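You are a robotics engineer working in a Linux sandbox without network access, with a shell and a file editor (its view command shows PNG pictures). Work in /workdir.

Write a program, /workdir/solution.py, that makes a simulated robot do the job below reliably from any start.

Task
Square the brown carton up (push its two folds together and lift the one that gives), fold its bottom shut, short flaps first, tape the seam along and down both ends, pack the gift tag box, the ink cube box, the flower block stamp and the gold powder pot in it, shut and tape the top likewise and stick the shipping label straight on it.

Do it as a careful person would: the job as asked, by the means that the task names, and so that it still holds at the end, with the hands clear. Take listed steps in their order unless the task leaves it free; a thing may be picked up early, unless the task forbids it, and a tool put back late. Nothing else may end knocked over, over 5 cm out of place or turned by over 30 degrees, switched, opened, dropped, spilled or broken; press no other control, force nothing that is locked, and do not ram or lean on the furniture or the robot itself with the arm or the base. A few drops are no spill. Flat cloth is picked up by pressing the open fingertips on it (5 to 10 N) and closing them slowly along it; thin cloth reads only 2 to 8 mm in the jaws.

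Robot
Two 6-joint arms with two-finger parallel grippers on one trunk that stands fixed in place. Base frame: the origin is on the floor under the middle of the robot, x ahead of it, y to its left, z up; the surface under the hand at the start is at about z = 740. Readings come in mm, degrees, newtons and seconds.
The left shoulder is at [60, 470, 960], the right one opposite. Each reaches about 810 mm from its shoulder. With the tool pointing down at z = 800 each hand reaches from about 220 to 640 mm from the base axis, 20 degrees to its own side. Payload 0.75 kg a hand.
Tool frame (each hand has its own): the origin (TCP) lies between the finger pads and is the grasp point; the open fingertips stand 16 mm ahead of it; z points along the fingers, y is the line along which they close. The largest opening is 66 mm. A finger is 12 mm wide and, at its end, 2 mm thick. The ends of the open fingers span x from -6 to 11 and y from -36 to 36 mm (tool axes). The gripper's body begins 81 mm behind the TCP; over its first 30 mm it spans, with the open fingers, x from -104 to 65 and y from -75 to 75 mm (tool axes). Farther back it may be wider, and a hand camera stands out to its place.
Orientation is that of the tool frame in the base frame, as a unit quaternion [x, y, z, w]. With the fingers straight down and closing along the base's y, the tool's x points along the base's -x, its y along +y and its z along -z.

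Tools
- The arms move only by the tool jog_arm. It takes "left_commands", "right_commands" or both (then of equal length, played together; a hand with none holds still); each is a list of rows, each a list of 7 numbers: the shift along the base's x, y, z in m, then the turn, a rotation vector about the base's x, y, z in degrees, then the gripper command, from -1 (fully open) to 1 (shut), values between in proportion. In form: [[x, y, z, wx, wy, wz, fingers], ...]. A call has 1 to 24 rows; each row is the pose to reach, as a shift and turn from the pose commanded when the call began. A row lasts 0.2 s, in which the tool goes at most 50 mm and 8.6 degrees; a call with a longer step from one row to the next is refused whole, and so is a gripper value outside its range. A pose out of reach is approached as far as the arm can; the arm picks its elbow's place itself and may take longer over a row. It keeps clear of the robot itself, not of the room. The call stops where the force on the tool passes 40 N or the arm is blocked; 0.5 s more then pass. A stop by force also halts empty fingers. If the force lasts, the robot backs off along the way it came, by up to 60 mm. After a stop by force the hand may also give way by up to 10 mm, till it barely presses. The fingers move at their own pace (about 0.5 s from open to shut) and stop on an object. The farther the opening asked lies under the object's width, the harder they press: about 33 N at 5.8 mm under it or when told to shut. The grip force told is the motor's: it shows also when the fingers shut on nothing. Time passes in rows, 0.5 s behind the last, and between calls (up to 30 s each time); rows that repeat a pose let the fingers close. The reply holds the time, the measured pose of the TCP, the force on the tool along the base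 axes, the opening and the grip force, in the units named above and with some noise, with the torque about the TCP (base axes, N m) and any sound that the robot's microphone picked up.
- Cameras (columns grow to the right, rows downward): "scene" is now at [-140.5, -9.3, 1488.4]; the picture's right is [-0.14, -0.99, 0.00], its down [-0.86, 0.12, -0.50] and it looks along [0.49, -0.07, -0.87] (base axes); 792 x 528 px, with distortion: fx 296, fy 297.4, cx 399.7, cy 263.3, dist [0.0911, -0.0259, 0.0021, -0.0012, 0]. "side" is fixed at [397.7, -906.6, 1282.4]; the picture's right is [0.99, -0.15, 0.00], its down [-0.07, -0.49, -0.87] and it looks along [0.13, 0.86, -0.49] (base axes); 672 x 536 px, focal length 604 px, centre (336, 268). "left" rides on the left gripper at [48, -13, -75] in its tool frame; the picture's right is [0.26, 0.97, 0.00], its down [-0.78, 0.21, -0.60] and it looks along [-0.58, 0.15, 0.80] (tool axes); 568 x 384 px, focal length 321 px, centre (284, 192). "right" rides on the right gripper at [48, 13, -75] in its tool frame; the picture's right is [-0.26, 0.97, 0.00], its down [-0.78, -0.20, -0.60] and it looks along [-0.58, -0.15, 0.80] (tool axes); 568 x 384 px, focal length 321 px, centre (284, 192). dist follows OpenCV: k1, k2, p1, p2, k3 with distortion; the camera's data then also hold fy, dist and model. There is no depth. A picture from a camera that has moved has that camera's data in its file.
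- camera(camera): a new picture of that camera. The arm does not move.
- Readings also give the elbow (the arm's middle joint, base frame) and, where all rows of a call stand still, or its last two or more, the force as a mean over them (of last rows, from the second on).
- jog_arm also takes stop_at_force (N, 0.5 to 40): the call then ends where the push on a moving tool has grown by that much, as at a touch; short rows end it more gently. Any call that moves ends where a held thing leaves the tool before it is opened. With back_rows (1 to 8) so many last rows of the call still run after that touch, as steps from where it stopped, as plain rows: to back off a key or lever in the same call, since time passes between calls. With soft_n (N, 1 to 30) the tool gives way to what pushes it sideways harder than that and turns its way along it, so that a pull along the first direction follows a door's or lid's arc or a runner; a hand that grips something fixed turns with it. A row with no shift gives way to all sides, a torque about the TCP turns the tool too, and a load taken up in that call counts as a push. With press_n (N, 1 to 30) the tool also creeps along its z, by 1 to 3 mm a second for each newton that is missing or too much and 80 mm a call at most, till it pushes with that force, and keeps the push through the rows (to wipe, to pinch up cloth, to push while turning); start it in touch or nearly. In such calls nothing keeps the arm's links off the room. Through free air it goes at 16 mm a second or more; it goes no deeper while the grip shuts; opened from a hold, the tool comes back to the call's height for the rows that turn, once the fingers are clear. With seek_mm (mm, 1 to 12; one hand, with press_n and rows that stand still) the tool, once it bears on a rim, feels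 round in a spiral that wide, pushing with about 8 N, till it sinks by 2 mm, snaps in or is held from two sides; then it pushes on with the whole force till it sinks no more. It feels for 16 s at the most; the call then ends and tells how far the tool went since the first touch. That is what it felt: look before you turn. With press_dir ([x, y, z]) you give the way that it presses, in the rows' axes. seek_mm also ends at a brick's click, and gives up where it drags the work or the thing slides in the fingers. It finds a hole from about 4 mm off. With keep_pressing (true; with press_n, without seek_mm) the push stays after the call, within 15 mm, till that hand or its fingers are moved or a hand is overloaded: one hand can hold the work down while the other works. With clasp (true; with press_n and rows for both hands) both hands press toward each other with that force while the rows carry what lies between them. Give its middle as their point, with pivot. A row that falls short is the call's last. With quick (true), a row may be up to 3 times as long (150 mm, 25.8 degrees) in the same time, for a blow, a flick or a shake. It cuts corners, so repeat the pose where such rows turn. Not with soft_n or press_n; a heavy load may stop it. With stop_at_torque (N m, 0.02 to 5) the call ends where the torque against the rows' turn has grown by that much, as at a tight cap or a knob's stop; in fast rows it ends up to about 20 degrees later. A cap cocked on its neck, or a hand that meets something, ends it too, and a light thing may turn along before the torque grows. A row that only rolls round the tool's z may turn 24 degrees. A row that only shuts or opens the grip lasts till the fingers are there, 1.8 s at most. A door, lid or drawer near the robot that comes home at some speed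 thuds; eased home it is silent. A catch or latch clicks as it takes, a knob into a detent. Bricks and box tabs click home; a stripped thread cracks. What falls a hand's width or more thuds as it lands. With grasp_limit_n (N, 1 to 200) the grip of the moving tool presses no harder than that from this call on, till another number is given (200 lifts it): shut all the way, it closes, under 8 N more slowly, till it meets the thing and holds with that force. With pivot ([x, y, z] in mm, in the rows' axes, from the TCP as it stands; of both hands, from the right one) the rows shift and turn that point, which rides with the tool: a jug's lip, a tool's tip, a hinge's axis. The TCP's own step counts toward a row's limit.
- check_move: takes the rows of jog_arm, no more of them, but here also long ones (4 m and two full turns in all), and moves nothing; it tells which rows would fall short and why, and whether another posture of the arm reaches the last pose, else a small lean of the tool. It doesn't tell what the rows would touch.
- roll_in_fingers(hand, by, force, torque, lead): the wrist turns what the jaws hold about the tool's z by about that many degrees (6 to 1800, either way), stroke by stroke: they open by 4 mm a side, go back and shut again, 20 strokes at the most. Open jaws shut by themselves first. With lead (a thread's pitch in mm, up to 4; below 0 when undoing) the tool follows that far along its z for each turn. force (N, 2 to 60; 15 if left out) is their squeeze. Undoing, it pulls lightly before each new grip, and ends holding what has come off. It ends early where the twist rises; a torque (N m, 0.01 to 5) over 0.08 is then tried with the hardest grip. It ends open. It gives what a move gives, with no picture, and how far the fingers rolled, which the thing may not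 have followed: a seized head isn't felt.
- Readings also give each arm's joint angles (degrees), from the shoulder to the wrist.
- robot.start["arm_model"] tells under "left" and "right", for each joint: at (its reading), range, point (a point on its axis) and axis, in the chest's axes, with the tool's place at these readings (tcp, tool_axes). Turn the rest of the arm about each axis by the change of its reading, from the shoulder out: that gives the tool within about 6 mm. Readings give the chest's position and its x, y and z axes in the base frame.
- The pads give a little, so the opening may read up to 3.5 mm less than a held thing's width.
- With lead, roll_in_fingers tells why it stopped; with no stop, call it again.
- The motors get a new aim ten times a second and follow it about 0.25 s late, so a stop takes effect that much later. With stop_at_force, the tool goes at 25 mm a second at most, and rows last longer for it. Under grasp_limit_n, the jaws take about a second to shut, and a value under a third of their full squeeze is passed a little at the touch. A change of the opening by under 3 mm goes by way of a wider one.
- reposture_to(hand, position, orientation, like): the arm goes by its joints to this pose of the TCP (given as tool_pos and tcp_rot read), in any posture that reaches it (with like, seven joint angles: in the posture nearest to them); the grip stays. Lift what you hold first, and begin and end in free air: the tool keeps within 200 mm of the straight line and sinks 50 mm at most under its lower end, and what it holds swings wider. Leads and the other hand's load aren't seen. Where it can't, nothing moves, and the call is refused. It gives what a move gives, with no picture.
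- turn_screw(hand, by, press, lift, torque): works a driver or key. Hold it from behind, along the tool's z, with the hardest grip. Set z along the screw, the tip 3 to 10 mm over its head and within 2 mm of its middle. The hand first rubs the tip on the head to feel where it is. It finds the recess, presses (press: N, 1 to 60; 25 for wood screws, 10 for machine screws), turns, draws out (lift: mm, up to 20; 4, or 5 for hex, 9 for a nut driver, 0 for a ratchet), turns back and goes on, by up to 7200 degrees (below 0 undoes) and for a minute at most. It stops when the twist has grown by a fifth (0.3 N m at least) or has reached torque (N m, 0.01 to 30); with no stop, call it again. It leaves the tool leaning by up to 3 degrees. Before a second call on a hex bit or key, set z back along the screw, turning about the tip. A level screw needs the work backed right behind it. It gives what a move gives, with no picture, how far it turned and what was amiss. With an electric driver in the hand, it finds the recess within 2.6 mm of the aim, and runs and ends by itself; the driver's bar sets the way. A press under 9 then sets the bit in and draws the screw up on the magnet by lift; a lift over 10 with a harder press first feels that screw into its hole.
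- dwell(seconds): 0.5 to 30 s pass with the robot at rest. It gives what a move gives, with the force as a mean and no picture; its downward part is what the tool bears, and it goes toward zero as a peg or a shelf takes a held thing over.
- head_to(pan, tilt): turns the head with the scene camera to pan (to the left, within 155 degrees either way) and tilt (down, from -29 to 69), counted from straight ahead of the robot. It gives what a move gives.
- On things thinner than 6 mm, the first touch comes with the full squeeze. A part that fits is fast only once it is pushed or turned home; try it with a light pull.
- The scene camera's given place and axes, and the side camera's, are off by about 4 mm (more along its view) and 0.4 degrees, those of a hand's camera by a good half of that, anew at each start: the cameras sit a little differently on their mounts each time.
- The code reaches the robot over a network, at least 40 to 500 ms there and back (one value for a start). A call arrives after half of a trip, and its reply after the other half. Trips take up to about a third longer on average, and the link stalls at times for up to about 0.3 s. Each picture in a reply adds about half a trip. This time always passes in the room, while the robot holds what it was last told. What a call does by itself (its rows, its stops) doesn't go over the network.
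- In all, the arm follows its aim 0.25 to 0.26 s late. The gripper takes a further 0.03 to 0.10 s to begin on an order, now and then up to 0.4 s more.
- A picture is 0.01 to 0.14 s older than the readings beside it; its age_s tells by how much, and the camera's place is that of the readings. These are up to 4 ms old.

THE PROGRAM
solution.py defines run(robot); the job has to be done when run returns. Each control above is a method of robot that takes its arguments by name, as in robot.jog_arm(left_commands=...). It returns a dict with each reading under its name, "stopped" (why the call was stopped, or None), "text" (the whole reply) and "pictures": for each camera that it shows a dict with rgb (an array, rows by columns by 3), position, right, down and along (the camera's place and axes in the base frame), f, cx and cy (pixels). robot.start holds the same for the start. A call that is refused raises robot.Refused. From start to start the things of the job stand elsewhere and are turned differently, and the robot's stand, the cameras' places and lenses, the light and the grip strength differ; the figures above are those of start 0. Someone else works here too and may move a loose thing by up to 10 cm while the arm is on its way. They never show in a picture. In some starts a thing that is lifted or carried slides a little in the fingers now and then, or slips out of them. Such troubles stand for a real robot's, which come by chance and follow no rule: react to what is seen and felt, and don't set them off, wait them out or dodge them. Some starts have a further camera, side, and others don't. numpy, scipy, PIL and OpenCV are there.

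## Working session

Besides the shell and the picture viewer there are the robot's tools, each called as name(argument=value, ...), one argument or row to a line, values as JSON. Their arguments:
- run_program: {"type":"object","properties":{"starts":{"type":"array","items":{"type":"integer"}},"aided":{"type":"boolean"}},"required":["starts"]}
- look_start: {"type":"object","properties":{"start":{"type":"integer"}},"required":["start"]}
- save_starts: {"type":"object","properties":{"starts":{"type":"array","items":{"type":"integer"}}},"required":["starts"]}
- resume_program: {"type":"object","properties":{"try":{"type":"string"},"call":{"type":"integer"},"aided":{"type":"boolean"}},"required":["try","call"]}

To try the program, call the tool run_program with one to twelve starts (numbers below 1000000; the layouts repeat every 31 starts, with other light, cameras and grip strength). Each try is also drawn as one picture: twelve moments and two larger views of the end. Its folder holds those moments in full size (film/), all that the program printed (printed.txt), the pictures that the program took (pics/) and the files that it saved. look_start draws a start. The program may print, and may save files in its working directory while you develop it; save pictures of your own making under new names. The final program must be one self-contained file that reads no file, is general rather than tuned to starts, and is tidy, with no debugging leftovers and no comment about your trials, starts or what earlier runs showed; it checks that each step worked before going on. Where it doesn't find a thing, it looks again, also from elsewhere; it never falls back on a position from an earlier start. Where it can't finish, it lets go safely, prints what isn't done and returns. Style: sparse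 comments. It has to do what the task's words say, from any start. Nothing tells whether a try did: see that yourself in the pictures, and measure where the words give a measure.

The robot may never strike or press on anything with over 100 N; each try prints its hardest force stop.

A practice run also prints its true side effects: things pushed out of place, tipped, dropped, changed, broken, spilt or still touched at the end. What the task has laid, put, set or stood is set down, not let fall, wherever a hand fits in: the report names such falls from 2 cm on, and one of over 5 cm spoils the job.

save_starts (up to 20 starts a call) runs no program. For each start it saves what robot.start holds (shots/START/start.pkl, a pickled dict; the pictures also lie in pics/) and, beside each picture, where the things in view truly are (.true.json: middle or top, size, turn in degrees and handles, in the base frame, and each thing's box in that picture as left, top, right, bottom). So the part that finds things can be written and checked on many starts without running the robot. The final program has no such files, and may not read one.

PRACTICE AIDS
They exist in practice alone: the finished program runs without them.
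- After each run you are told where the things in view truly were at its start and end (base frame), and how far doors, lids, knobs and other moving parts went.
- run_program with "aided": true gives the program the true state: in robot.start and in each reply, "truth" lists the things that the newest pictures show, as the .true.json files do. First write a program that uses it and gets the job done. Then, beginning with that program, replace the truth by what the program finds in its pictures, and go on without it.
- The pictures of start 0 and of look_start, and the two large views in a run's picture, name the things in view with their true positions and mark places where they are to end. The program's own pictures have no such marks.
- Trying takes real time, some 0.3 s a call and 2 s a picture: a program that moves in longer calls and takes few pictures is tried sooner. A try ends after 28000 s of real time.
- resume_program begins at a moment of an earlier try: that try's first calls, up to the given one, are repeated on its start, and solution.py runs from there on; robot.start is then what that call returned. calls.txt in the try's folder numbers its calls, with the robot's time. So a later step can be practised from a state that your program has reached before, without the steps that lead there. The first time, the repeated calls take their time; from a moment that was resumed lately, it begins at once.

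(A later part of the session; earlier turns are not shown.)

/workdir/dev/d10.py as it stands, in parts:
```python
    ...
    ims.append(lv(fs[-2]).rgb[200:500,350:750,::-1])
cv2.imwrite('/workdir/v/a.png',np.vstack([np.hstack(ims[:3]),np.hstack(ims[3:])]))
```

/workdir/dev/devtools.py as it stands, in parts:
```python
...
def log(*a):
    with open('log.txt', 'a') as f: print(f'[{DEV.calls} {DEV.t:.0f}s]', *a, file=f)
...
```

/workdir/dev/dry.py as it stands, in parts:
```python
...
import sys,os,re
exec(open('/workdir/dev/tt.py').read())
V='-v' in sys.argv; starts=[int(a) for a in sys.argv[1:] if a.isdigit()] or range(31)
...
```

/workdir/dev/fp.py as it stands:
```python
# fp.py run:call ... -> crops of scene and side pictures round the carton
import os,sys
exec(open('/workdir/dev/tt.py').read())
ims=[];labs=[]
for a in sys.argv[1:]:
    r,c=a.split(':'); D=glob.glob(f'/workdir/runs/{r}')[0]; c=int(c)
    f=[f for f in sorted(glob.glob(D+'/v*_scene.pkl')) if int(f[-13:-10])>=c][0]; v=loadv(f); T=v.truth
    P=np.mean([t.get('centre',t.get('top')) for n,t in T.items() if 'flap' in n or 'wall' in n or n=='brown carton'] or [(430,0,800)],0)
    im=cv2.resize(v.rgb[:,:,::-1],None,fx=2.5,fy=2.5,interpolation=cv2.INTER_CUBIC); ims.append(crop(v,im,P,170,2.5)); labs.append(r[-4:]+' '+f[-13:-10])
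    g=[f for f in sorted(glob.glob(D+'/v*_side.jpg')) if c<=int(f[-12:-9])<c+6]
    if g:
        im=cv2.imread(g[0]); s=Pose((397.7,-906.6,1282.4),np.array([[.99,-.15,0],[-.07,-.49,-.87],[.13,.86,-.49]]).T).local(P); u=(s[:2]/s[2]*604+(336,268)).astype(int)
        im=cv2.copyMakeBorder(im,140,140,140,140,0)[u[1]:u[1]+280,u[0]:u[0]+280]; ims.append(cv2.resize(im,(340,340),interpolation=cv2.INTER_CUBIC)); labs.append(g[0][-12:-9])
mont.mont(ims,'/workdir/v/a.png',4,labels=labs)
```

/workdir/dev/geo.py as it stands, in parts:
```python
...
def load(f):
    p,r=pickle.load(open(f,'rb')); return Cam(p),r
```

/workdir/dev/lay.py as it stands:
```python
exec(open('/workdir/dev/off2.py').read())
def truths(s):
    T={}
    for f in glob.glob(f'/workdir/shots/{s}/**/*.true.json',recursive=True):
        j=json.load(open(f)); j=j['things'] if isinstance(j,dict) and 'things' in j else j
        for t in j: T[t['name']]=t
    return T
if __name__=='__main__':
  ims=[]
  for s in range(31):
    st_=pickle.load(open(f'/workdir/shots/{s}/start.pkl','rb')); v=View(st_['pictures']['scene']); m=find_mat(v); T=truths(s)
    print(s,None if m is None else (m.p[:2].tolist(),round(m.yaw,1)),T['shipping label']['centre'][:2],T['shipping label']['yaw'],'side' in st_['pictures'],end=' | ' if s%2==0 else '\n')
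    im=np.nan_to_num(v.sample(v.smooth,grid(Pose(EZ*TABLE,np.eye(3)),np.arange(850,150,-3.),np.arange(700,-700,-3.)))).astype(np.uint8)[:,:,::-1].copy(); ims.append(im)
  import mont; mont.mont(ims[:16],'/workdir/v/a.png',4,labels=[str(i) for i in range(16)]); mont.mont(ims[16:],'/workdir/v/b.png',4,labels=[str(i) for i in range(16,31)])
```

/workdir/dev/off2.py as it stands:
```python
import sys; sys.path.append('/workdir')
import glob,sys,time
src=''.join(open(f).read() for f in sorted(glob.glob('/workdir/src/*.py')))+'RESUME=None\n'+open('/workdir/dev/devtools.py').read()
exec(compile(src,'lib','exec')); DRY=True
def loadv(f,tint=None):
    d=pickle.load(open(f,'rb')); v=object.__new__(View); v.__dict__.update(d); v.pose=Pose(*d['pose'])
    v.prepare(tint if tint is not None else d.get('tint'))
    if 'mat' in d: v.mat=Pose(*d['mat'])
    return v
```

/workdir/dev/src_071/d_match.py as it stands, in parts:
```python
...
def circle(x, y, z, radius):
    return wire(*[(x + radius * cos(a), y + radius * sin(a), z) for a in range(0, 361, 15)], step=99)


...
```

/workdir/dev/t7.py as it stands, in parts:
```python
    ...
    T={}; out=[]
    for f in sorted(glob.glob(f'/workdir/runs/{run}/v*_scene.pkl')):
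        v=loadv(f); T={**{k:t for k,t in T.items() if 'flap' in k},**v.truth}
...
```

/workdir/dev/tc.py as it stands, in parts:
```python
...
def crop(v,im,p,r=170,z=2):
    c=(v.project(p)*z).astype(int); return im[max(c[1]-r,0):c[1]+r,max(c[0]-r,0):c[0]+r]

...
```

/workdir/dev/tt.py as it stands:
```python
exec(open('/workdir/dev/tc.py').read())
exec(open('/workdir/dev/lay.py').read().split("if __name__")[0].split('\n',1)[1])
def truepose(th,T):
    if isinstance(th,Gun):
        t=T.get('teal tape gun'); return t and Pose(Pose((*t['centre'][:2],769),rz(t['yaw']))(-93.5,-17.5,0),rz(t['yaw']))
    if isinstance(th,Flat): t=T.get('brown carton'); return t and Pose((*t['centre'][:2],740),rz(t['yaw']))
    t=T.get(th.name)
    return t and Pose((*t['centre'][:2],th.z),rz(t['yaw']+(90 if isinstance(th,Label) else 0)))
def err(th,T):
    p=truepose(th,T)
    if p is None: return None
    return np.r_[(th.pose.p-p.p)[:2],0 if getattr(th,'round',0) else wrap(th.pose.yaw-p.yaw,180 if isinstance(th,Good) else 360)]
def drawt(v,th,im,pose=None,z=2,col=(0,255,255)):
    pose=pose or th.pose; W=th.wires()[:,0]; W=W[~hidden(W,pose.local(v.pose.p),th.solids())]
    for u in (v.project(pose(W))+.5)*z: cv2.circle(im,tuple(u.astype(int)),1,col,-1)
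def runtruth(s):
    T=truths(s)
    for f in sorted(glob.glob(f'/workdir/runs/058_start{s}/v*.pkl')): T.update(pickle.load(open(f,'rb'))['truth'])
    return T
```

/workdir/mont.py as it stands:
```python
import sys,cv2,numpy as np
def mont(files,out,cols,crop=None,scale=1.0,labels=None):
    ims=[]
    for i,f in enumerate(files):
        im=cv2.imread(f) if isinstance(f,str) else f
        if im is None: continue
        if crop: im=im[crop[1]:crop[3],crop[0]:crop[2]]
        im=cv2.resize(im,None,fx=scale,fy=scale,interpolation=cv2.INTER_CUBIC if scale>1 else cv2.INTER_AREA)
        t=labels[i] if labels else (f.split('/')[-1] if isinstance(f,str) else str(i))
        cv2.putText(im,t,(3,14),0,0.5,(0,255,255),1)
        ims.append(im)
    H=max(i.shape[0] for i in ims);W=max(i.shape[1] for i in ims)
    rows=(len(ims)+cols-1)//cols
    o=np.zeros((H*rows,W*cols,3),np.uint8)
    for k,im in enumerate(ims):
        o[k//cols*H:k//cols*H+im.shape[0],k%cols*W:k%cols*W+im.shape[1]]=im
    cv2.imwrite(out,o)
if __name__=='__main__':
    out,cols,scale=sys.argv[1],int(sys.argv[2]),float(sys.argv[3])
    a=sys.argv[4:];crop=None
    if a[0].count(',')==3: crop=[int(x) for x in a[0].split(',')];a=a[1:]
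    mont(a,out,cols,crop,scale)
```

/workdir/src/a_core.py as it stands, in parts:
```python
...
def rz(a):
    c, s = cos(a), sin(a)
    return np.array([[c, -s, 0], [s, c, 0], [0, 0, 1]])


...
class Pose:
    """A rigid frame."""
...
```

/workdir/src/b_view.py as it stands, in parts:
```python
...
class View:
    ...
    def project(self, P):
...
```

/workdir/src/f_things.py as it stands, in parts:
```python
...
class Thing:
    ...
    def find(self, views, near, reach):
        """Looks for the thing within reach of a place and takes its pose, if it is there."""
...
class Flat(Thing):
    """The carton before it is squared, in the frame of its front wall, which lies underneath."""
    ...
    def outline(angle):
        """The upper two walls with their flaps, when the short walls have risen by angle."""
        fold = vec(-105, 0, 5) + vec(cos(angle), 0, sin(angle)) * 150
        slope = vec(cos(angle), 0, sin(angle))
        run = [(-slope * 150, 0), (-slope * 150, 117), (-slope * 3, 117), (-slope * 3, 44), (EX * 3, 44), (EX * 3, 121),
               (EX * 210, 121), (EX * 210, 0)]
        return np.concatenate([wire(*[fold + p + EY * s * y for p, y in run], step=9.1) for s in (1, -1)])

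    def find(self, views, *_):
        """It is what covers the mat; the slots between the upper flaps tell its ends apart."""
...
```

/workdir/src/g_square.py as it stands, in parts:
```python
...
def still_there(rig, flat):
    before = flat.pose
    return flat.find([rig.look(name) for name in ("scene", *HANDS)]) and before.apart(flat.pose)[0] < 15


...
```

```bash
cd /workdir; sed -n '1,/DONE 1 /p' runs/072_start105/log.txt | cut -c1-170 | head -42; echo; sed -n '1,/DONE 1 /p' runs/072_start92/log.txt | cut -c1-170 | head -50
```

```text
[36 56s] DONE 0 find the things real 97
[41 71s] still_there:1637 False flat [358.4 128.9] y-104 a2 true None [2.0, 2.0]
[44 82s] <genexpr>:1470 True flat [361.3 128. ] y-104 a2 true None []
[49 94s] still_there:1637 True flat [360.7 128. ] y-104 a2 true None [2.0, 2.0]
[56 115s] <genexpr>:1470 True flat [493.5 142.8] y-92 a2 true None []
[61 126s] still_there:1637 False flat [493.5 142.8] y-92 a2 true None [2.0, 2.0]
[64 137s] <genexpr>:1470 True flat [493.5 142.8] y-92 a2 true None []
[69 148s] still_there:1637 True flat [493.5 142.8] y-92 a2 true ([487.0, 148.0, 742.0], -92.0) [2.0, 2.0]
[81 171s] <genexpr>:1470 True flat [497.  141.5] y-93 a14 true ([492.0, 148.0, 742.0], -92.0) [13.1, 13.1]
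[87 194s] still_there:1637 False flat [497.  141.5] y-93 a14 true ([492.0, 148.0, 742.0], -92.0) [13.1, 13.1]
[90 225s] <genexpr>:1470 True flat [494.  140.8] y-93 a16 true ([492.0, 148.0, 742.0], -92.0) []
[95 242s] still_there:1637 False flat [494.  140.8] y-93 a16 true ([492.0, 148.0, 742.0], -92.0) [13.1, 13.1]
[98 272s] <genexpr>:1470 True flat [493.6 140.8] y-93 a16 true ([492.0, 148.0, 742.0], -92.0) []
[103 289s] still_there:1637 False flat [493.6 140.8] y-93 a16 true ([492.0, 148.0, 742.0], -92.0) [13.1, 13.1]
[106 317s] <genexpr>:1470 True flat [494.2 140.6] y-93 a16 true ([492.0, 148.0, 742.0], -92.0) []
[111 334s] still_there:1637 False flat [494.2 140.6] y-93 a16 true ([492.0, 148.0, 742.0], -92.0) [13.1, 13.1]
[114 361s] <genexpr>:1470 True flat [493.8 140.6] y-93 a16 true ([492.0, 148.0, 742.0], -92.0) []
[119 377s] still_there:1637 False flat [493.8 140.6] y-93 a16 true ([492.0, 148.0, 742.0], -92.0) [13.1, 13.1]
[122 404s] <genexpr>:1470 True flat [494.2 140.6] y-93 a16 true ([492.0, 148.0, 742.0], -92.0) []
[127 420s] still_there:1637 False flat [494.2 140.6] y-93 a16 true ([492.0, 148.0, 742.0], -92.0) [13.1, 13.1]
[130 447s] <genexpr>:1470 True flat [494.2 140.6] y-93 a16 true ([492.0, 148.0, 742.0], -92.0) []
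[135 463s] still_there:1637 False flat [494.2 140.6] y-93 a16 true ([492.0, 148.0, 742.0], -92.0) [13.1, 13.1]
[138 492s] <genexpr>:1470 True flat [493.2 139.9] y-94 a16 true ([492.0, 148.0, 742.0], -92.0) []
[143 507s] still_there:1637 False flat [493.2 139.9] y-94 a16 true ([492.0, 148.0, 742.0], -92.0) [13.1, 13.1]
[146 534s] <genexpr>:1470 True flat [494.1 140.3] y-93 a16 true ([492.0, 148.0, 742.0], -92.0) []
[146 534s] FAILED square the carton the carton did not open ['square_carton:1703'] le[-1.6  0.4  0.2] F[6 0 2] re[ 0.7  0.9 -1.1] F[7 0 2]
[148 534s] flat [494.1 140.3] y-93 a16 true ([492.0, 148.0, 742.0], -92.0) []
[157 553s] <genexpr>:1470 True flat [494.1 139.9] y-93 a16 true ([492.0, 148.0, 742.0], -92.0) []
[162 569s] still_there:1637 False flat [494.1 139.9] y-93 a16 true ([492.0, 148.0, 742.0], -92.0) [13.1, 13.1]
[165 596s] <genexpr>:1470 True flat [493.2 139.9] y-94 a16 true ([492.0, 148.0, 742.0], -92.0) []
[170 612s] still_there:1637 False flat [493.2 139.9] y-94 a16 true ([492.0, 148.0, 742.0], -92.0) [13.1, 13.1]
[173 640s] <genexpr>:1470 True flat [495.1 141.7] y-93 a14 true ([492.0, 148.0, 742.0], -92.0) []
[178 657s] still_there:1637 False flat [495.1 141.7] y-93 a14 true ([492.0, 148.0, 742.0], -92.0) [13.1, 13.1]
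[181 684s] <genexpr>:1470 True flat [494.2 140.4] y-93 a16 true ([492.0, 148.0, 742.0], -92.0) []
[186 700s] still_there:1637 False flat [494.2 140.4] y-93 a16 true ([492.0, 148.0, 742.0], -92.0) [13.1, 13.1]
[189 730s] <genexpr>:1470 True flat [493.7 140.6] y-93 a16 true ([492.0, 148.0, 742.0], -92.0) []
[194 747s] still_there:1637 False flat [493.7 140.6] y-93 a16 true ([492.0, 148.0, 742.0], -92.0) [13.1, 13.1]
[197 774s] <genexpr>:1470 True flat [494.1 140.3] y-93 a16 true ([492.0, 148.0, 742.0], -92.0) []
[202 790s] still_there:1637 False flat [494.1 140.3] y-93 a16 true ([492.0, 148.0, 742.0], -92.0) [13.1, 13.1]
[205 818s] <genexpr>:1470 True flat [493.7 140.7] y-93 a16 true ([492.0, 148.0, 742.0], -92.0) []
[210 835s] still_there:1637 False flat [493.7 140.7] y-93 a16 true ([492.0, 148.0, 742.0], -92.0) [13.1, 13.1]
[213 863s] <genexpr>:1470 True flat [494.2 140.6] y-93 a16 true ([492.0, 148.0, 742.0], -92.0) []

[34 56s] DONE 0 find the things real 104
[34 56s] choose to square the carton 0.8
[39 74s] still_there:1637 True flat [552.2 158. ] y179 a2 true ([550.0, 157.0, 742.0], 178.0) [2.0, 2.0]
[45 95s] <genexpr>:1470 True flat [601.5 176. ] y-157 a2 true ([600.0, 175.0, 746.0], -157.0) []
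[45 95s] choose to square the carton 0.8
[51 113s] still_there:1637 False flat [601.5 176. ] y-157 a2 true ([600.0, 175.0, 746.0], -157.0) [2.0, 2.0]
[55 127s] <genexpr>:1470 True flat [599.5 176. ] y-156 a2 true ([600.0, 175.0, 746.0], -157.0) []
[55 127s] choose to square the carton 0.8
[61 144s] still_there:1637 False flat [599.5 176. ] y-156 a2 true ([600.0, 175.0, 746.0], -157.0) [2.0, 2.0]
[65 158s] <genexpr>:1470 True flat [600.1 176. ] y-156 a2 true ([600.0, 175.0, 746.0], -157.0) []
[65 158s] choose to square the carton 0.8
[71 176s] still_there:1637 False flat [600.1 176. ] y-156 a2 true ([600.0, 175.0, 746.0], -157.0) [2.0, 2.0]
[75 190s] <genexpr>:1470 True flat [600.1 176. ] y-156 a2 true ([600.0, 175.0, 746.0], -157.0) []
[75 190s] choose to square the carton 0.8
[81 206s] still_there:1637 False flat [600.1 176. ] y-156 a2 true ([600.0, 175.0, 746.0], -157.0) [2.0, 2.0]
[85 220s] <genexpr>:1470 True flat [600.1 176. ] y-156 a2 true ([600.0, 175.0, 746.0], -157.0) []
[85 220s] choose to square the carton 0.8
[91 236s] still_there:1637 False flat [600.1 176. ] y-156 a2 true ([600.0, 175.0, 746.0], -157.0) [2.0, 2.0]
[95 251s] <genexpr>:1470 True flat [600.1 176. ] y-156 a2 true ([600.0, 175.0, 746.0], -157.0) []
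[95 251s] choose to square the carton 0.8
[101 268s] still_there:1637 False flat [600.1 176. ] y-156 a2 true ([600.0, 175.0, 746.0], -157.0) [2.0, 2.0]
[105 282s] <genexpr>:1470 True flat [600.1 176. ] y-156 a2 true ([600.0, 175.0, 746.0], -157.0) []
[105 282s] choose to square the carton 0.8
[111 298s] still_there:1637 False flat [600.1 176. ] y-156 a2 true ([600.0, 175.0, 746.0], -157.0) [2.0, 2.0]
[115 312s] <genexpr>:1470 True flat [600.1 176. ] y-156 a2 true ([600.0, 175.0, 746.0], -157.0) []
[115 312s] choose to square the carton 0.8
[121 329s] still_there:1637 False flat [600.1 176. ] y-156 a2 true ([600.0, 175.0, 746.0], -157.0) [2.0, 2.0]
[125 343s] <genexpr>:1470 True flat [600.1 176. ] y-156 a2 true ([600.0, 175.0, 746.0], -157.0) []
[125 343s] choose to square the carton 0.8
[131 359s] still_there:1637 False flat [600.1 176. ] y-156 a2 true ([600.0, 175.0, 746.0], -157.0) [2.0, 2.0]
[135 373s] <genexpr>:1470 True flat [600.1 176. ] y-156 a2 true ([600.0, 175.0, 746.0], -157.0) []
[135 373s] choose to square the carton 0.8
[141 389s] still_there:1637 False flat [600.1 176. ] y-156 a2 true ([600.0, 175.0, 746.0], -157.0) [2.0, 2.0]
[145 403s] <genexpr>:1470 True flat [600.1 176. ] y-156 a2 true ([600.0, 175.0, 746.0], -157.0) []
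[145 403s] choose to square the carton 0.8
[151 418s] still_there:1637 False flat [600.1 176. ] y-156 a2 true ([600.0, 175.0, 746.0], -157.0) [2.0, 2.0]
[155 432s] <genexpr>:1470 True flat [602. 175.] y-157 a2 true ([600.0, 175.0, 746.0], -157.0) []
[155 432s] FAILED square the carton the carton did not open ['square_carton:1703'] le[-1.3  0.6 -1.7] F[6 1 1] re[1.  1.1 0.9] F[7 0 3]
[157 432s] flat [602. 175.] y-157 a2 true ([600.0, 175.0, 746.0], -157.0) []
[166 448s] <genexpr>:1470 True flat [593.  171.6] y-157 a7 true ([600.0, 175.0, 746.0], -157.0) []
[166 448s] choose to square the carton 0.8
[172 469s] still_there:1637 True flat [600.8 174.3] y-157 a4 true ([600.0, 175.0, 746.0], -157.0) [2.0, 2.0]
[180 509s] <genexpr>:1470 True flat [503.  192.3] y-109 a4 true ([501.0, 193.0, 742.0], -108.0) []
[187 523s] still_there:1637 True flat [501.4 194.8] y-108 a4 true ([501.0, 193.0, 742.0], -108.0) [2.0, 2.0]
[199 547s] <genexpr>:1470 True flat [508.8 193.8] y-109 a14 true ([507.0, 193.0, 742.0], -109.0) [13.7, 13.7]
[199 547s] choose to square the carton 0.8
[207 574s] still_there:1637 True flat [508.8 193.4] y-109 a14 true ([507.0, 193.0, 742.0], -109.0) [13.7, 13.7]
[213 605s] <genexpr>:1470 True flat [496.9 181.1] y-106 a6 true ([498.0, 181.0, 742.0], -106.0) []
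[220 624s] still_there:1637 True flat [500.  181.5] y-106 a4 true ([498.0, 181.0, 742.0], -106.0) [3.3, 3.3]
[232 664s] <genexpr>:1470 True flat [502.7 183.4] y-106 a13 true ([500.0, 182.0, 742.0], -106.0) [12.9, 12.9]
```

```bash
cd /workdir; cat dev/tc.py | head -30; sed -n '/220 624s/,/DONE 1 /p' runs/072_start92/log.txt | cut -c1-170; grep -c "still_there.*False" runs/07*/log.txt | grep -v ":0"
```

```text
exec(open('/workdir/dev/off2.py').read())
import mont
def truecarton(T):
    DEV.truth=T; B=truebox(); flip=rx(180) if B.R[2,2]<-0.7 else np.eye(3)
    box=Carton(Pose(B.p,B.R@flip),0)
    for (n,end) in box.flaps:
        m=flip@vec(*n,end); k=f"{NAMES[round(m[0]),round(m[1])]} {'bottom' if m[2]>0 else 'top'} flap"
        box.flaps[n,end]=T[k]['now'] if k in T else (90. if (end<0 and B.p[2]<800) or (end>0 and n[0] and B.R[2,2]**2>.5) else 0.)
    return box
def draw(v,box,col=(0,255,255),im=None,z=2):
    if im is None: im=cv2.resize(v.rgb[:,:,::-1],None,fx=z,fy=z,interpolation=cv2.INTER_CUBIC)
    pl=box.plates()
    for k,(p,h) in pl.items():
        W=p(rectangle(h[0],h[1],0,4))[:,0]; W=W[~hidden(W,box.pose.local(v.pose.p),[b for kk,b in pl.items() if kk!=k])]
        for u in (v.project(box.pose(W))+.5)*z: cv2.circle(im,tuple(u.astype(int)),0,col,-1)
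    return im
def crop(v,im,p,r=170,z=2):
    c=(v.project(p)*z).astype(int); return im[max(c[1]-r,0):c[1]+r,max(c[0]-r,0):c[0]+r]

def cases(runs):
    rng=np.random.default_rng(0); out=[]
    for p in runs:
        T={}
        for f in sorted(glob.glob(f'/workdir/runs/{p}*/v*_scene.pkl')):
            v=loadv(f); T={**{k:t for k,t in T.items() if 'flap' in k},**v.truth}
            if sum('flap' in k for k in v.truth)<4: continue
            box=truecarton(v.truth); DEV.truth=T; b2=truecarton(T); box.flaps=b2.flaps; up=abs(box.pose.R[2,2])
            if not (up>0.997 or abs(box.pose.R[2,1])>0.998): continue
            prior=copy.deepcopy(box); R=box.pose.R
            prior.pose=Pose(box.pose.p+vec(*rng.uniform(-18,18,2),0),rz(rng.uniform(-8,8))@R)
[220 624s] still_there:1637 True flat [500.  181.5] y-106 a4 true ([498.0, 181.0, 742.0], -106.0) [3.3, 3.3]
[232 664s] <genexpr>:1470 True flat [502.7 183.4] y-106 a13 true ([500.0, 182.0, 742.0], -106.0) [12.9, 12.9]
[238 680s] still_there:1637 True flat [499.7 182.8] y-106 a14 true ([500.0, 182.0, 742.0], -106.0) [12.9]
[253 747s] DONE 1 square the carton real 1147
runs/072_start105/log.txt:37
runs/072_start92/log.txt:11
```

```bash
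cd /workdir; cat > dev/d16.py <<'EOF'
exec(open('/workdir/dev/tt.py').read())
_m=match; Q=[]
def match(*a,**k):
    r=_m(*a,**k); Q.append((round(r[2],2),round(r[3]),r[0].p[:2].round().tolist())); return r
ims=[]
for run,c,p,yaw,ang in (('072_start105',41,(358.4,128.9),-104,2),('072_start105',61,(493.5,142.8),-92,2),('072_start105',95,(494,140.8),-93,16),('072_start92',61,(599.5,176),-156,2)):
    D=f'/workdir/runs/{run}'; views=[loadv(f'{D}/v{c-2+i:03d}_{n}.pkl') for i,n in enumerate(('scene','left','right'))]
    mat=Pose(*pickle.load(open(f'{D}/v{c-2:03d}_scene.pkl','rb'))['mat'])
    for sub in ((0,1,2),(0,),(0,1),(0,2)):
        f=Flat(mat); f.pose=Pose((*p,740),rz(yaw)); f.angle=ang; Q.clear(); ok=f.find([views[i] for i in sub]); print(run,c,sub,ok,Q)
    for v in views:
        im=v.rgb[:,:,::-1].copy()
        for u in v.project(Pose((*p,740),rz(yaw))(Flat.outline(ang)[:,0])): cv2.circle(im,tuple(np.clip(u,-999,9999).astype(int)),1,(0,255,255),-1)
        ims.append(cv2.resize(im[100:400,180:620] if v.name=='scene' else im,(400,270)))
mont.mont(ims,'/workdir/v/a.png',3)
EOF
python3 dev/d16.py
```

```text
072_start105 41 (0, 1, 2) False [(np.float64(0.4), 289, [358.0, 129.0]), (np.float64(0.27), 285, [328.0, -19.0]), (np.float64(0.4), 292, [359.0, 128.0])]
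072_start105 41 (0,) True [(np.float64(0.56), 130, [359.0, 128.0]), (np.float64(0.39), 132, [327.0, -22.0]), (np.float64(0.56), 129, [359.0, 129.0])]
072_start105 41 (0, 1) True [(np.float64(0.48), 200, [359.0, 128.0]), (np.float64(0.31), 191, [327.0, -22.0]), (np.float64(0.47), 200, [359.0, 128.0])]
072_start105 41 (0, 2) True [(np.float64(0.44), 220, [358.0, 129.0]), (np.float64(0.33), 223, [329.0, -20.0]), (np.float64(0.44), 220, [359.0, 129.0])]
072_start105 61 (0, 1, 2) False [(np.float64(0.41), 295, [494.0, 143.0]), (np.float64(0.24), 292, [485.0, -9.0]), (np.float64(0.4), 295, [493.0, 143.0])]
072_start105 61 (0,) True [(np.float64(0.6), 140, [494.0, 143.0]), (np.float64(0.39), 140, [485.0, -9.0]), (np.float64(0.59), 141, [493.0, 143.0])]
072_start105 61 (0, 1) True [(np.float64(0.51), 209, [494.0, 143.0]), (np.float64(0.29), 208, [485.0, -7.0]), (np.float64(0.51), 210, [493.0, 143.0])]
072_start105 61 (0, 2) True [(np.float64(0.43), 227, [494.0, 143.0]), (np.float64(0.27), 224, [485.0, -9.0]), (np.float64(0.42), 226, [493.0, 143.0])]
072_start105 95 (0, 1, 2) False [(np.float64(0.4), 290, [495.0, 142.0]), (np.float64(0.2), 305, [514.0, -9.0]), (np.float64(0.4), 288, [495.0, 141.0])]
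072_start105 95 (0,) True [(np.float64(0.57), 162, [494.0, 140.0]), (np.float64(0.29), 160, [515.0, -8.0]), (np.float64(0.56), 162, [494.0, 139.0])]
072_start105 95 (0, 1) True [(np.float64(0.49), 210, [495.0, 142.0]), (np.float64(0.24), 209, [515.0, -12.0]), (np.float64(0.49), 211, [496.0, 143.0])]
072_start105 95 (0, 2) True [(np.float64(0.42), 241, [496.0, 142.0]), (np.float64(0.22), 260, [519.0, -8.0]), (np.float64(0.42), 240, [495.0, 141.0])]
072_start92 61 (0, 1, 2) False [(np.float64(0.39), 264, [606.0, 178.0]), (np.float64(0.36), 219, [467.0, 113.0]), (np.float64(0.38), 266, [606.0, 177.0])]
072_start92 61 (0,) True [(np.float64(0.46), 152, [602.0, 176.0]), (np.float64(0.42), 136, [463.0, 119.0]), (np.float64(0.46), 152, [601.0, 177.0])]
072_start92 61 (0, 1) False [(np.float64(0.41), 198, [601.0, 175.0]), (np.float64(0.41), 165, [463.0, 119.0]), (np.float64(0.4), 201, [605.0, 177.0])]
072_start92 61 (0, 2) False [(np.float64(0.41), 215, [606.0, 178.0]), (np.float64(0.35), 190, [468.0, 113.0]), (np.float64(0.41), 215, [606.0, 178.0])]
```

View /workdir/v/a.png

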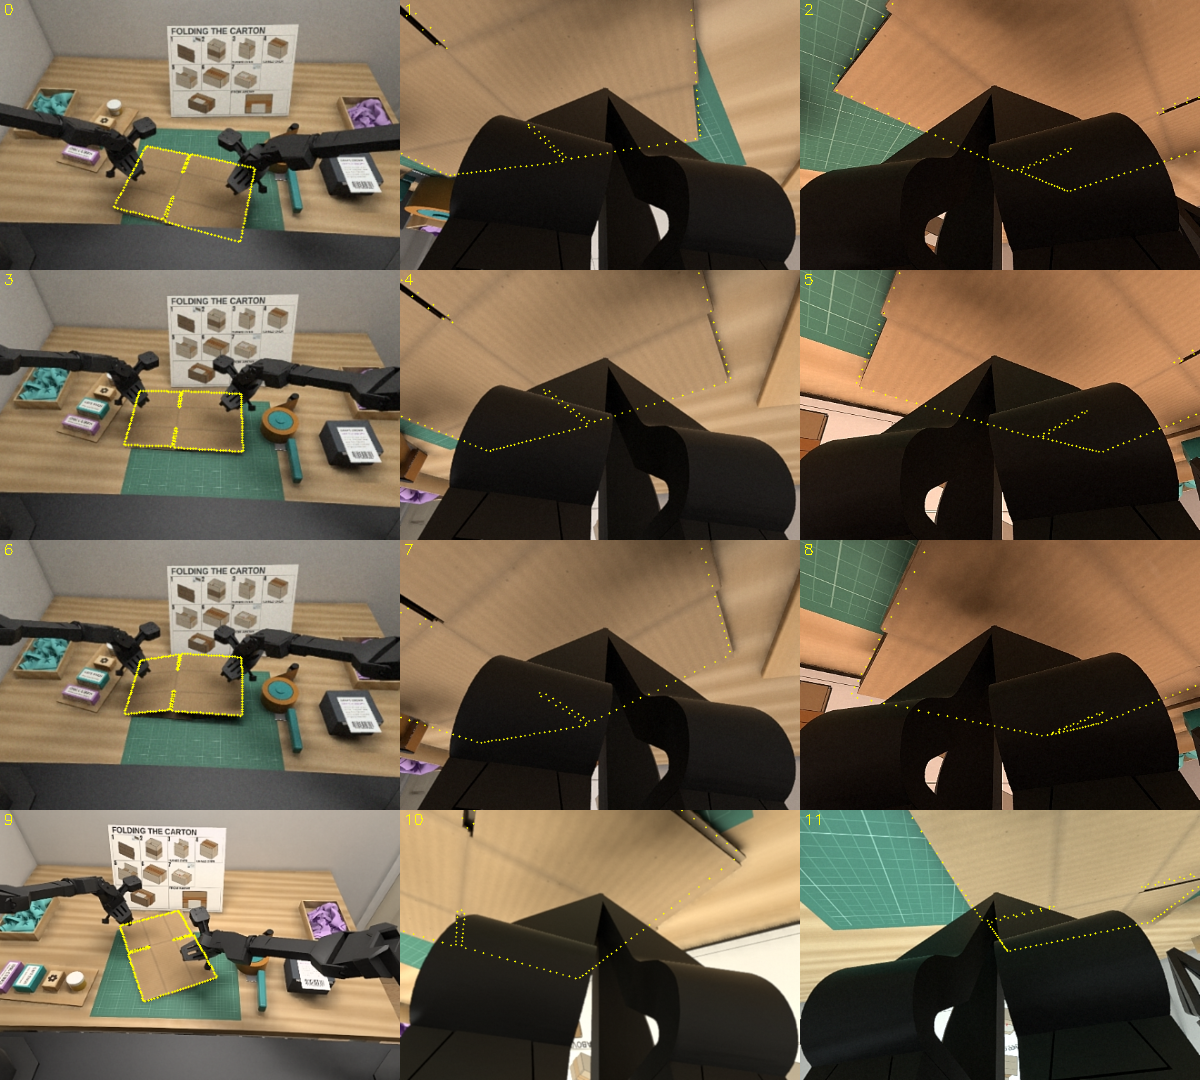

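```bash
cd /workdir; sed -n '/DONE 3 /,/DONE 7 /p' runs/072_start55/log.txt | cut -c1-200; cat > dev/d17.py <<'EOF'
exec(open('/workdir/dev/tt.py').read())
for D in sorted(glob.glob('/workdir/runs/072*')):
    out=[]
    for n in ('left','right'):
        f=sorted(glob.glob(f'{D}/v*_{n}.pkl'))[8]; v=loadv(f); P=v.smooth[300:380,100:470].reshape(-1,3); P=P[P.max(1)<95]
        out.append(f"{np.percentile(P,50,axis=0).round()} {np.percentile(P,95,axis=0).round()} {np.mean(P.max(1)<1.22*P.min(1)+3):.2f} {np.mean(P.max(1)<1.22*P.min(1)+9):.2f}")
    print(D[-8:],*out)
EOF
python3 dev/d17.py; python3 dev/fp.py 072_start55:175 072_start55:197 072_start55:200 072_start55:236
```

```text
[147 392s] DONE 3 fold the bottom real 695
[152 400s] <genexpr>:1498 tape gun True [ 479.4 -278.8] 9 d1 true ([474.0, -281.0, 769.0], 8.0)
[160 421s] drag_to_site:2041 q0.65 n247 d4 box [442.  59.] y-90 s0 [93, 93, 42, 54] err [ 2.2 -0.8 -0.1] [-0. -0. -1.] true [87, 87, 52, 52] th90
[162 428s] pinch_flap:1816 q0.62 n245 d1 box [441.  60.] y-90 s0 [93, 93, 42, 69] err [ 1.5  0.2 -0.1] [-0. -0. -0.] true [87, 87, 52, 52] th90
[173 455s] lay_tape:2051 q0.68 n240 d2 box [ 422. -115.] y-44 s0 [87, 93, 42, 84] err [ 0.7  1.1 -0.1] [-0. -0.  1.] true [86, 87, 42, 51] th90
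[177 461s] press_shut:1931 q0.56 n190 d2 box [ 422. -117.] y-45 s0 [90, 90, 90, 90] err [ 0.5  0.9 -0.1] [ 0. -0.  0.] true [90, 90, 90, 90] th90
[178 461s] hold [ 0. -0.  0.] [-0.  0. -0.] tilt 89.6 90
[181 470s]   text: heard: rip
[182 474s]   text: heard: rip
[183 478s]   text: heard: snap, rip
[184 481s]   text: heard: rip
[188 494s]   text: heard: rip, rip, rip
[189 500s]   text: heard: rip
[190 504s]   text: heard: rip, rip
[191 508s]   text: heard: rip
[193 514s]   text: heard: rip
[196 523s]   text: heard: snap
[200 527s] tape_seam:2112 q0.58 n221 d2 box [ 424. -116.] y-44 s0 [90, 90, 90, 90] err [ 0.1  0.7 -0.1] [-0.  0.  1.] true [90, 90, 90, 90] th90
[200 527s] cover 0.8
[200 527s] FAILED tape the bottom the tape does not cover the seam ['tape_seam:2113', 'require:27'] le[-0.2 -0.6 10.7] F[ 1 -2 -2] re[-0.5 -0.6 -3.4] F[ 9  3 -3]
[202 527s] box [ 424. -116.] y-44 s0 [90, 90, 90, 90] err [ 0.1  0.7 -0.1] [-0.  0.  1.] true [90, 90, 90, 90] th90
[208 543s] recover:2535 q0.56 n269 d2 box [ 422. -115.] y-44 s0 [93, 93, 78, 30] err [-2.   1.7 -0. ] [0. 0. 0.] true [90, 90, 90, 90] th90
[213 559s] lay_tape:2051 q0.63 n257 d0 box [ 422. -115.] y-44 s0 [93, 93, 78, 30] err [-1.3  1.4 -0.1] [ 0. -0.  0.] true [90, 90, 90, 90] th90
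[219 568s] press_shut:1931 q0.60 n187 d6 box [ 426. -119.] y-44 s0 [90, 90, 90, 90] err [ 2.3  0.3 -0.3] [-0. -0.  1.] true [90, 90, 90, 90] th90
[220 568s] hold [-7.3  0.  -1.6] [-0.  -2.1 -0. ] tilt 87.8 87
[223 577s]   text: heard: rip
[224 581s]   text: heard: rip
[225 585s]   text: heard: rip, rip
[230 601s]   text: heard: rip, rip, rip
[231 607s]   text: heard: rip, rip
[232 612s]   text: heard: rip, rip
[233 615s]   text: heard: rip
[235 621s]   text: heard: rip
[238 630s]   text: heard: snap
[242 635s] tape_seam:2112 q0.56 n222 d1 box [ 425. -118.] y-44 s0 [90, 90, 90, 90] err [ 0.8  1.2 -0.1] [-0.  0.  1.] true [90, 90, 90, 90] th90
[242 635s] cover 1.0
[242 635s] DONE 4 tape the bottom real 1113
[245 646s] clear_gun_place:2135 q0.58 n186 d11 box [495. -54.] y-48 s0 [90, 90, 90, 90] err [ 0.2  1.3 -0.1] [ 0. -0.  0.] true [90, 90, 90, 90] th90
[255 667s] DONE 5 put the gun back real 1161
[263 688s] carry:2190 q0.57 n217 d0 box [494. -54.] y-48 s0 [90, 90, 90, 90] err [-0.4  1.5 -0.3] [ 0. -0.  1.] true [90, 90, '?', '?'] th90
[271 711s] turn_over:2238 q0.74 n222 d3 box [408.  28.] y-109 s0 [0, 0, -3, 0] err [ 4.5  1.8 -0.2] [0. 0. 1.] true [0, 0, 0, 0] th89
[271 711s] DONE 6 turn the carton over real 1222
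[276 727s] spread_flaps:2271 q0.69 n207 d1 box [408.  28.] y-109 s0 [0, 0, -3, 0] err [ 3.5  1.8 -0.2] [0. 0. 1.] true [0, 0, 0, 0] th89
[280 742s]   text: right hand out of reach, approached as far as the arm can: row 11 (row 11: the arm would meet the other arm; short by 5.0 mm and 1.0 degrees)
[280 742s] FAILED spread the flaps a move fell short ['spread_flaps:2270', 'travel:933', 'play:396'] le[ 0.  -1.1  2. ] F[-6  8  0] re[ 0.2 -0.1  0.6] F[-7 -9  0]
[282 742s] box [408.  28.] y-109 s0 [-54, -54, -3, 0] err [ 4.2  1.  -0.2] [0. 0. 0.] true [-53, -53, 0, 0] th89
[292 768s] recover:2535 q0.65 n251 d1 box [407.  28.] y-109 s0 [-48, -57, -3, 0]
[295 782s] spread_flaps:2271 q0.59 n234 d1 box [408.  28.] y-109 s0 [-48, -57, -3, 0] err [ 4.6  1.  -0.2] [0. 0. 1.] true [-53, -53, 0, 0] th89
[299 796s] spread_flaps:2277 q0.69 n302 d5 box [410.  23.] y-111 s0 [-51, -54, -51, -42] err [ 3.6  1.  -0.1] [-0.  0.  1.] true [-53, -53, -50, -46] th89
[299 796s] DONE 7 spread the flaps real 1331
start105 [21. 16. 12.] [29. 25. 23.] 0.37 1.00 [15. 11.  8.] [24. 19. 15.] 0.14 0.96
start147 [23. 22. 18.] [67. 70. 66.] 0.88 0.97 [30. 28. 22.] [85. 66. 42.] 0.77 0.82
_start48 [30. 25. 21.] [71. 73. 68.] 0.43 0.95 [29. 25. 19.] [77. 70. 54.] 0.40 0.79
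_start51 [23. 22. 20.] [66. 66. 64.] 0.89 0.96 [51. 40. 18.] [83. 72. 49.] 0.16 0.48
_start53 [22. 21. 19.] [65. 66. 63.] 0.79 0.97 [25. 22. 17.] [72. 63. 46.] 0.60 0.88
_start55 [23. 20. 17.] [69. 68. 66.] 0.67 0.95 [34. 30. 17.] [87. 64. 36.] 0.37 0.63
_start59 [25. 22. 18.] [67. 67. 64.] 0.62 0.95 [30. 26. 21.] [84. 76. 51.] 0.22 0.67
_start60 [25. 25. 23.] [59. 60. 58.] 0.87 0.99 [13. 12. 10.] [20. 19. 17.] 0.87 0.99
_start67 [27. 24. 20.] [60. 61. 58.] 0.73 0.97 [32. 29. 22.] [85. 69. 47.] 0.67 0.76
_start72 [25. 23. 19.] [74. 73. 71.] 0.69 0.96 [23. 21. 19.] [40. 39. 35.] 0.98 0.99
_start88 [17. 14. 11.] [26. 24. 21.] 0.55 0.99 [11. 11.  8.] [16. 15. 12.] 0.85 1.00
_start92 [22. 20. 16.] [30. 28. 25.] 0.49 1.00 [15. 17. 13.] [25. 26. 25.] 0.99 1.00
```

View /workdir/v/a.png

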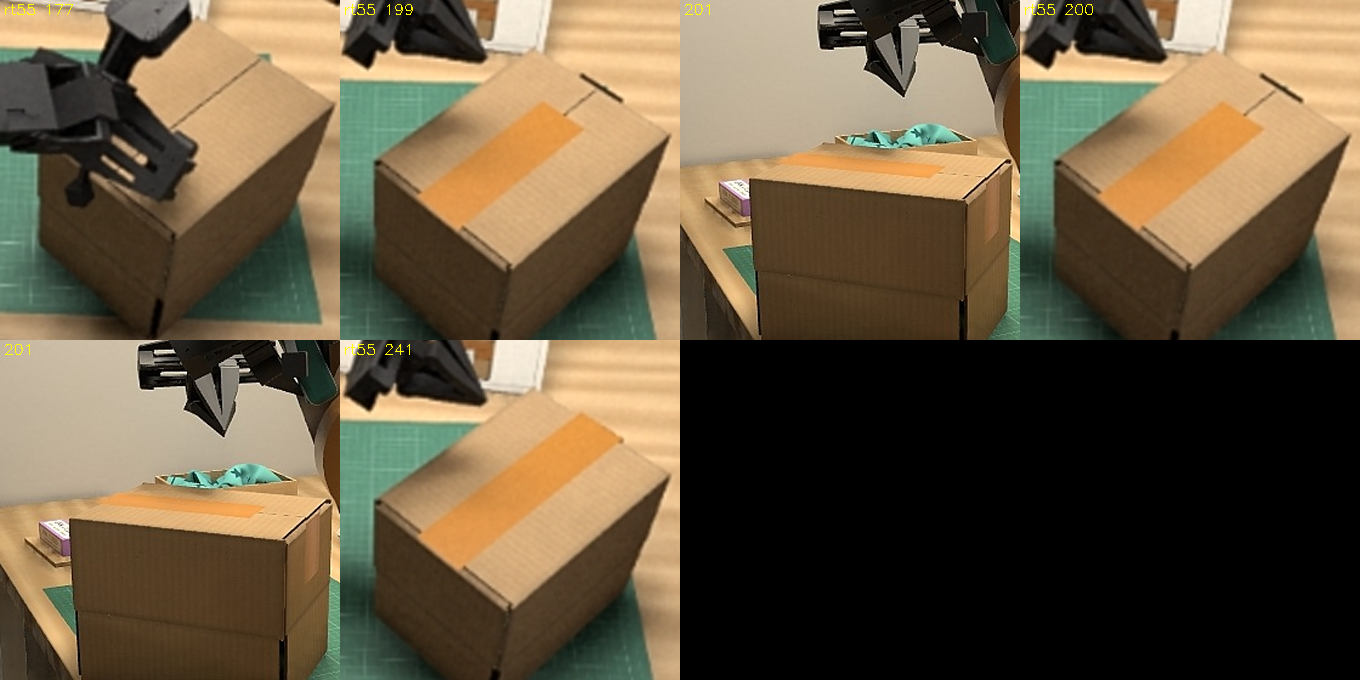

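```bash
cd /workdir; for d in runs/07[012]_*; do echo -n "${d#runs/}: "; grep -E "heard.*(rip|snap)|\] cover|\] hold" $d/log.txt | sed -E 's/.*\] hold.*/H/; s/.*\] cover (.*)/=\1|/; s/.*heard: //; s/rip/r/g; s/snap/S/g; s/, //g' | tr '\n' ' '; echo; done | cut -c1-150
```

```text
070_start33: H r r rr r rr r r r r S =0.95| 
070_start35: H H H H 
070_start37: H rr r rrr rrr rr S =1.0| H rSrr rr rrr rrr rrSr S =1.0| 
070_start41: H rr r rrr rrr rr S =1.0| H rSr rr rr r rrr r r r S =1.0| 
070_start43: H rr r rrr rrr r r S =1.0| H rSrr rr r rrr r S =1.0| 
070_start44: H r r rrr rr r r S =1.0| H rSr rr rrr rrr rSr S =1.0| 
070_start49: H rr r rrr rrrr rr S =1.0| H rSrr r rrr rrrr rrSr S =1.0| 
070_start50: H rr r rrr rrr rr S =1.0| H rSr rr rr r rrr rrSr S =1.0| 
070_start57: H r r rr r r rrr r r S =1.0| H rSr rr rrr r rr r rr S =1.0| 
070_start58: H rr r rr rrr r S =1.0| 
070_start69: H rr r rrr r rrr r S =1.0| H rSrr r rrr rrr rrSr S =1.0| 
070_start85: H rr r rrr rrr rr S =1.0| H rSrr r rrr rrr SrS rS =1.0| 
071_start116: H rr r rrr rrr r S =1.0| H rSrr r rrr rrr rSr S =1.0| 
071_start32: H rr r rrr rrr rr S =1.0| H rSrr r rrr rrr rrSr S =1.0| 
071_start34: H r rr rrr rrr r rr S =1.0| H rSrr rrr rrr rrSr S =1.0| 
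071_start36: H rr r rrr rrr r r S =1.0| H rSrr r rrr rrr rrSr rS =1.0| 
071_start40: H rr r rrr rrr rr S =1.0| H rSrr rrr rrrr r rrSr S =1.0| 
071_start42: H rr r rrr rrr r r r S =1.0| H rSrr r rrr rrr rrSr S =1.0| 
071_start46: H rr r rrr rrr SrS rS =1.0| H rSrr r rrr rrr rSr S =1.0| 
071_start47: H rr r rrr rrr r S =1.0| H rSrr r rrr rrr rrSr S =1.0| 
071_start64: H rr r rr r rr r r r r S =1.0| H rSrr r rrr r rrr r r r r S =1.0| 
071_start66: H r rr rrr rrr r r r r S =1.0| H rSrr r rrr rrr SrS rS =1.0| 
071_start74: H rr rrr rrr r r S =1.0| H rSrr rrr rrr S =1.0| 
071_start89: H r r rr rrr r r r S =1.0| H rSrr r rrr rrr rSr S =1.0| 
072_start105: H rr r rrr rrr rr S =1.0| 
072_start147: H rr r rrr r rr rr S =1.0| H rSrr r rrr rrr SrS rS =1.0| 
072_start48: H rr r rrr rrr r r r r r S =1.0| H rSrr r rrr rrr r r r r rr S =1.0| 
072_start51: H rr r rrr rrr S =1.0| H rSrr rrr rrr rSr S =1.0| 
072_start53: H rr r rrr rrr SrS rS =1.0| H rSr rr rrr rrr rrSr S =1.0| 
072_start55: H r r Sr r rrr r rr r r S =0.8| H r r rr rrr rr rr r r S =1.0| H rSrr r rrr rrr r r S =1.0| 
072_start59: H rr rrr rrr r S =1.0| H rSrr r rrr rrr SrS rS =1.0| 
072_start60: H rr r rrr rrrr r S =1.0| H rSrr r rrr r rrr rSr rS =1.0| 
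072_start67: H rr r rrr r rr r S =1.0| H rSrr r rrr rrr rrSr S =1.0| 
072_start72: H rr r rrr r rrr r S =1.0| H rSr rr rr r rrr r r S =1.0| 
072_start88: H rr r rrr rrr r r r r S =1.0| H rSrr rrr rrr r rS rS =1.0| 
072_start92: H rr r rrr r rr rr S =1.0| H rSr rr rrr rrr rrSr S =1.0| 
```

```bash
cd /workdir; cat > dev/d18.py <<'EOF'
exec(open('/workdir/dev/tt.py').read())
import re
ims=[];labs=[]
for D in sorted(glob.glob('/workdir/runs/072*'))[1:9]:
    for c in [int(m) for m in re.findall(r'\[(\d+) \d+s\] cover',open(D+'/log.txt').read())][-2:]:
        v=loadv(f'{D}/v{c:03d}_scene.pkl'); T=v.truth
        P=np.mean([t.get('centre',t.get('top')) for n,t in T.items() if 'flap' in n or 'wall' in n or n=='brown carton'] or [(430,0,800)],0)
        im=cv2.resize(v.rgb[:,:,::-1],None,fx=2.5,fy=2.5,interpolation=cv2.INTER_CUBIC); im=(255*(im/255.)**.65).astype(np.uint8)
        ims.append(crop(v,im,P,150,2.5)); labs.append(D[-3:]+f' {c}')
mont.mont(ims,'/workdir/v/a.png',4,labels=labs)
EOF
python3 dev/d18.py
```

```text
(no output)
```

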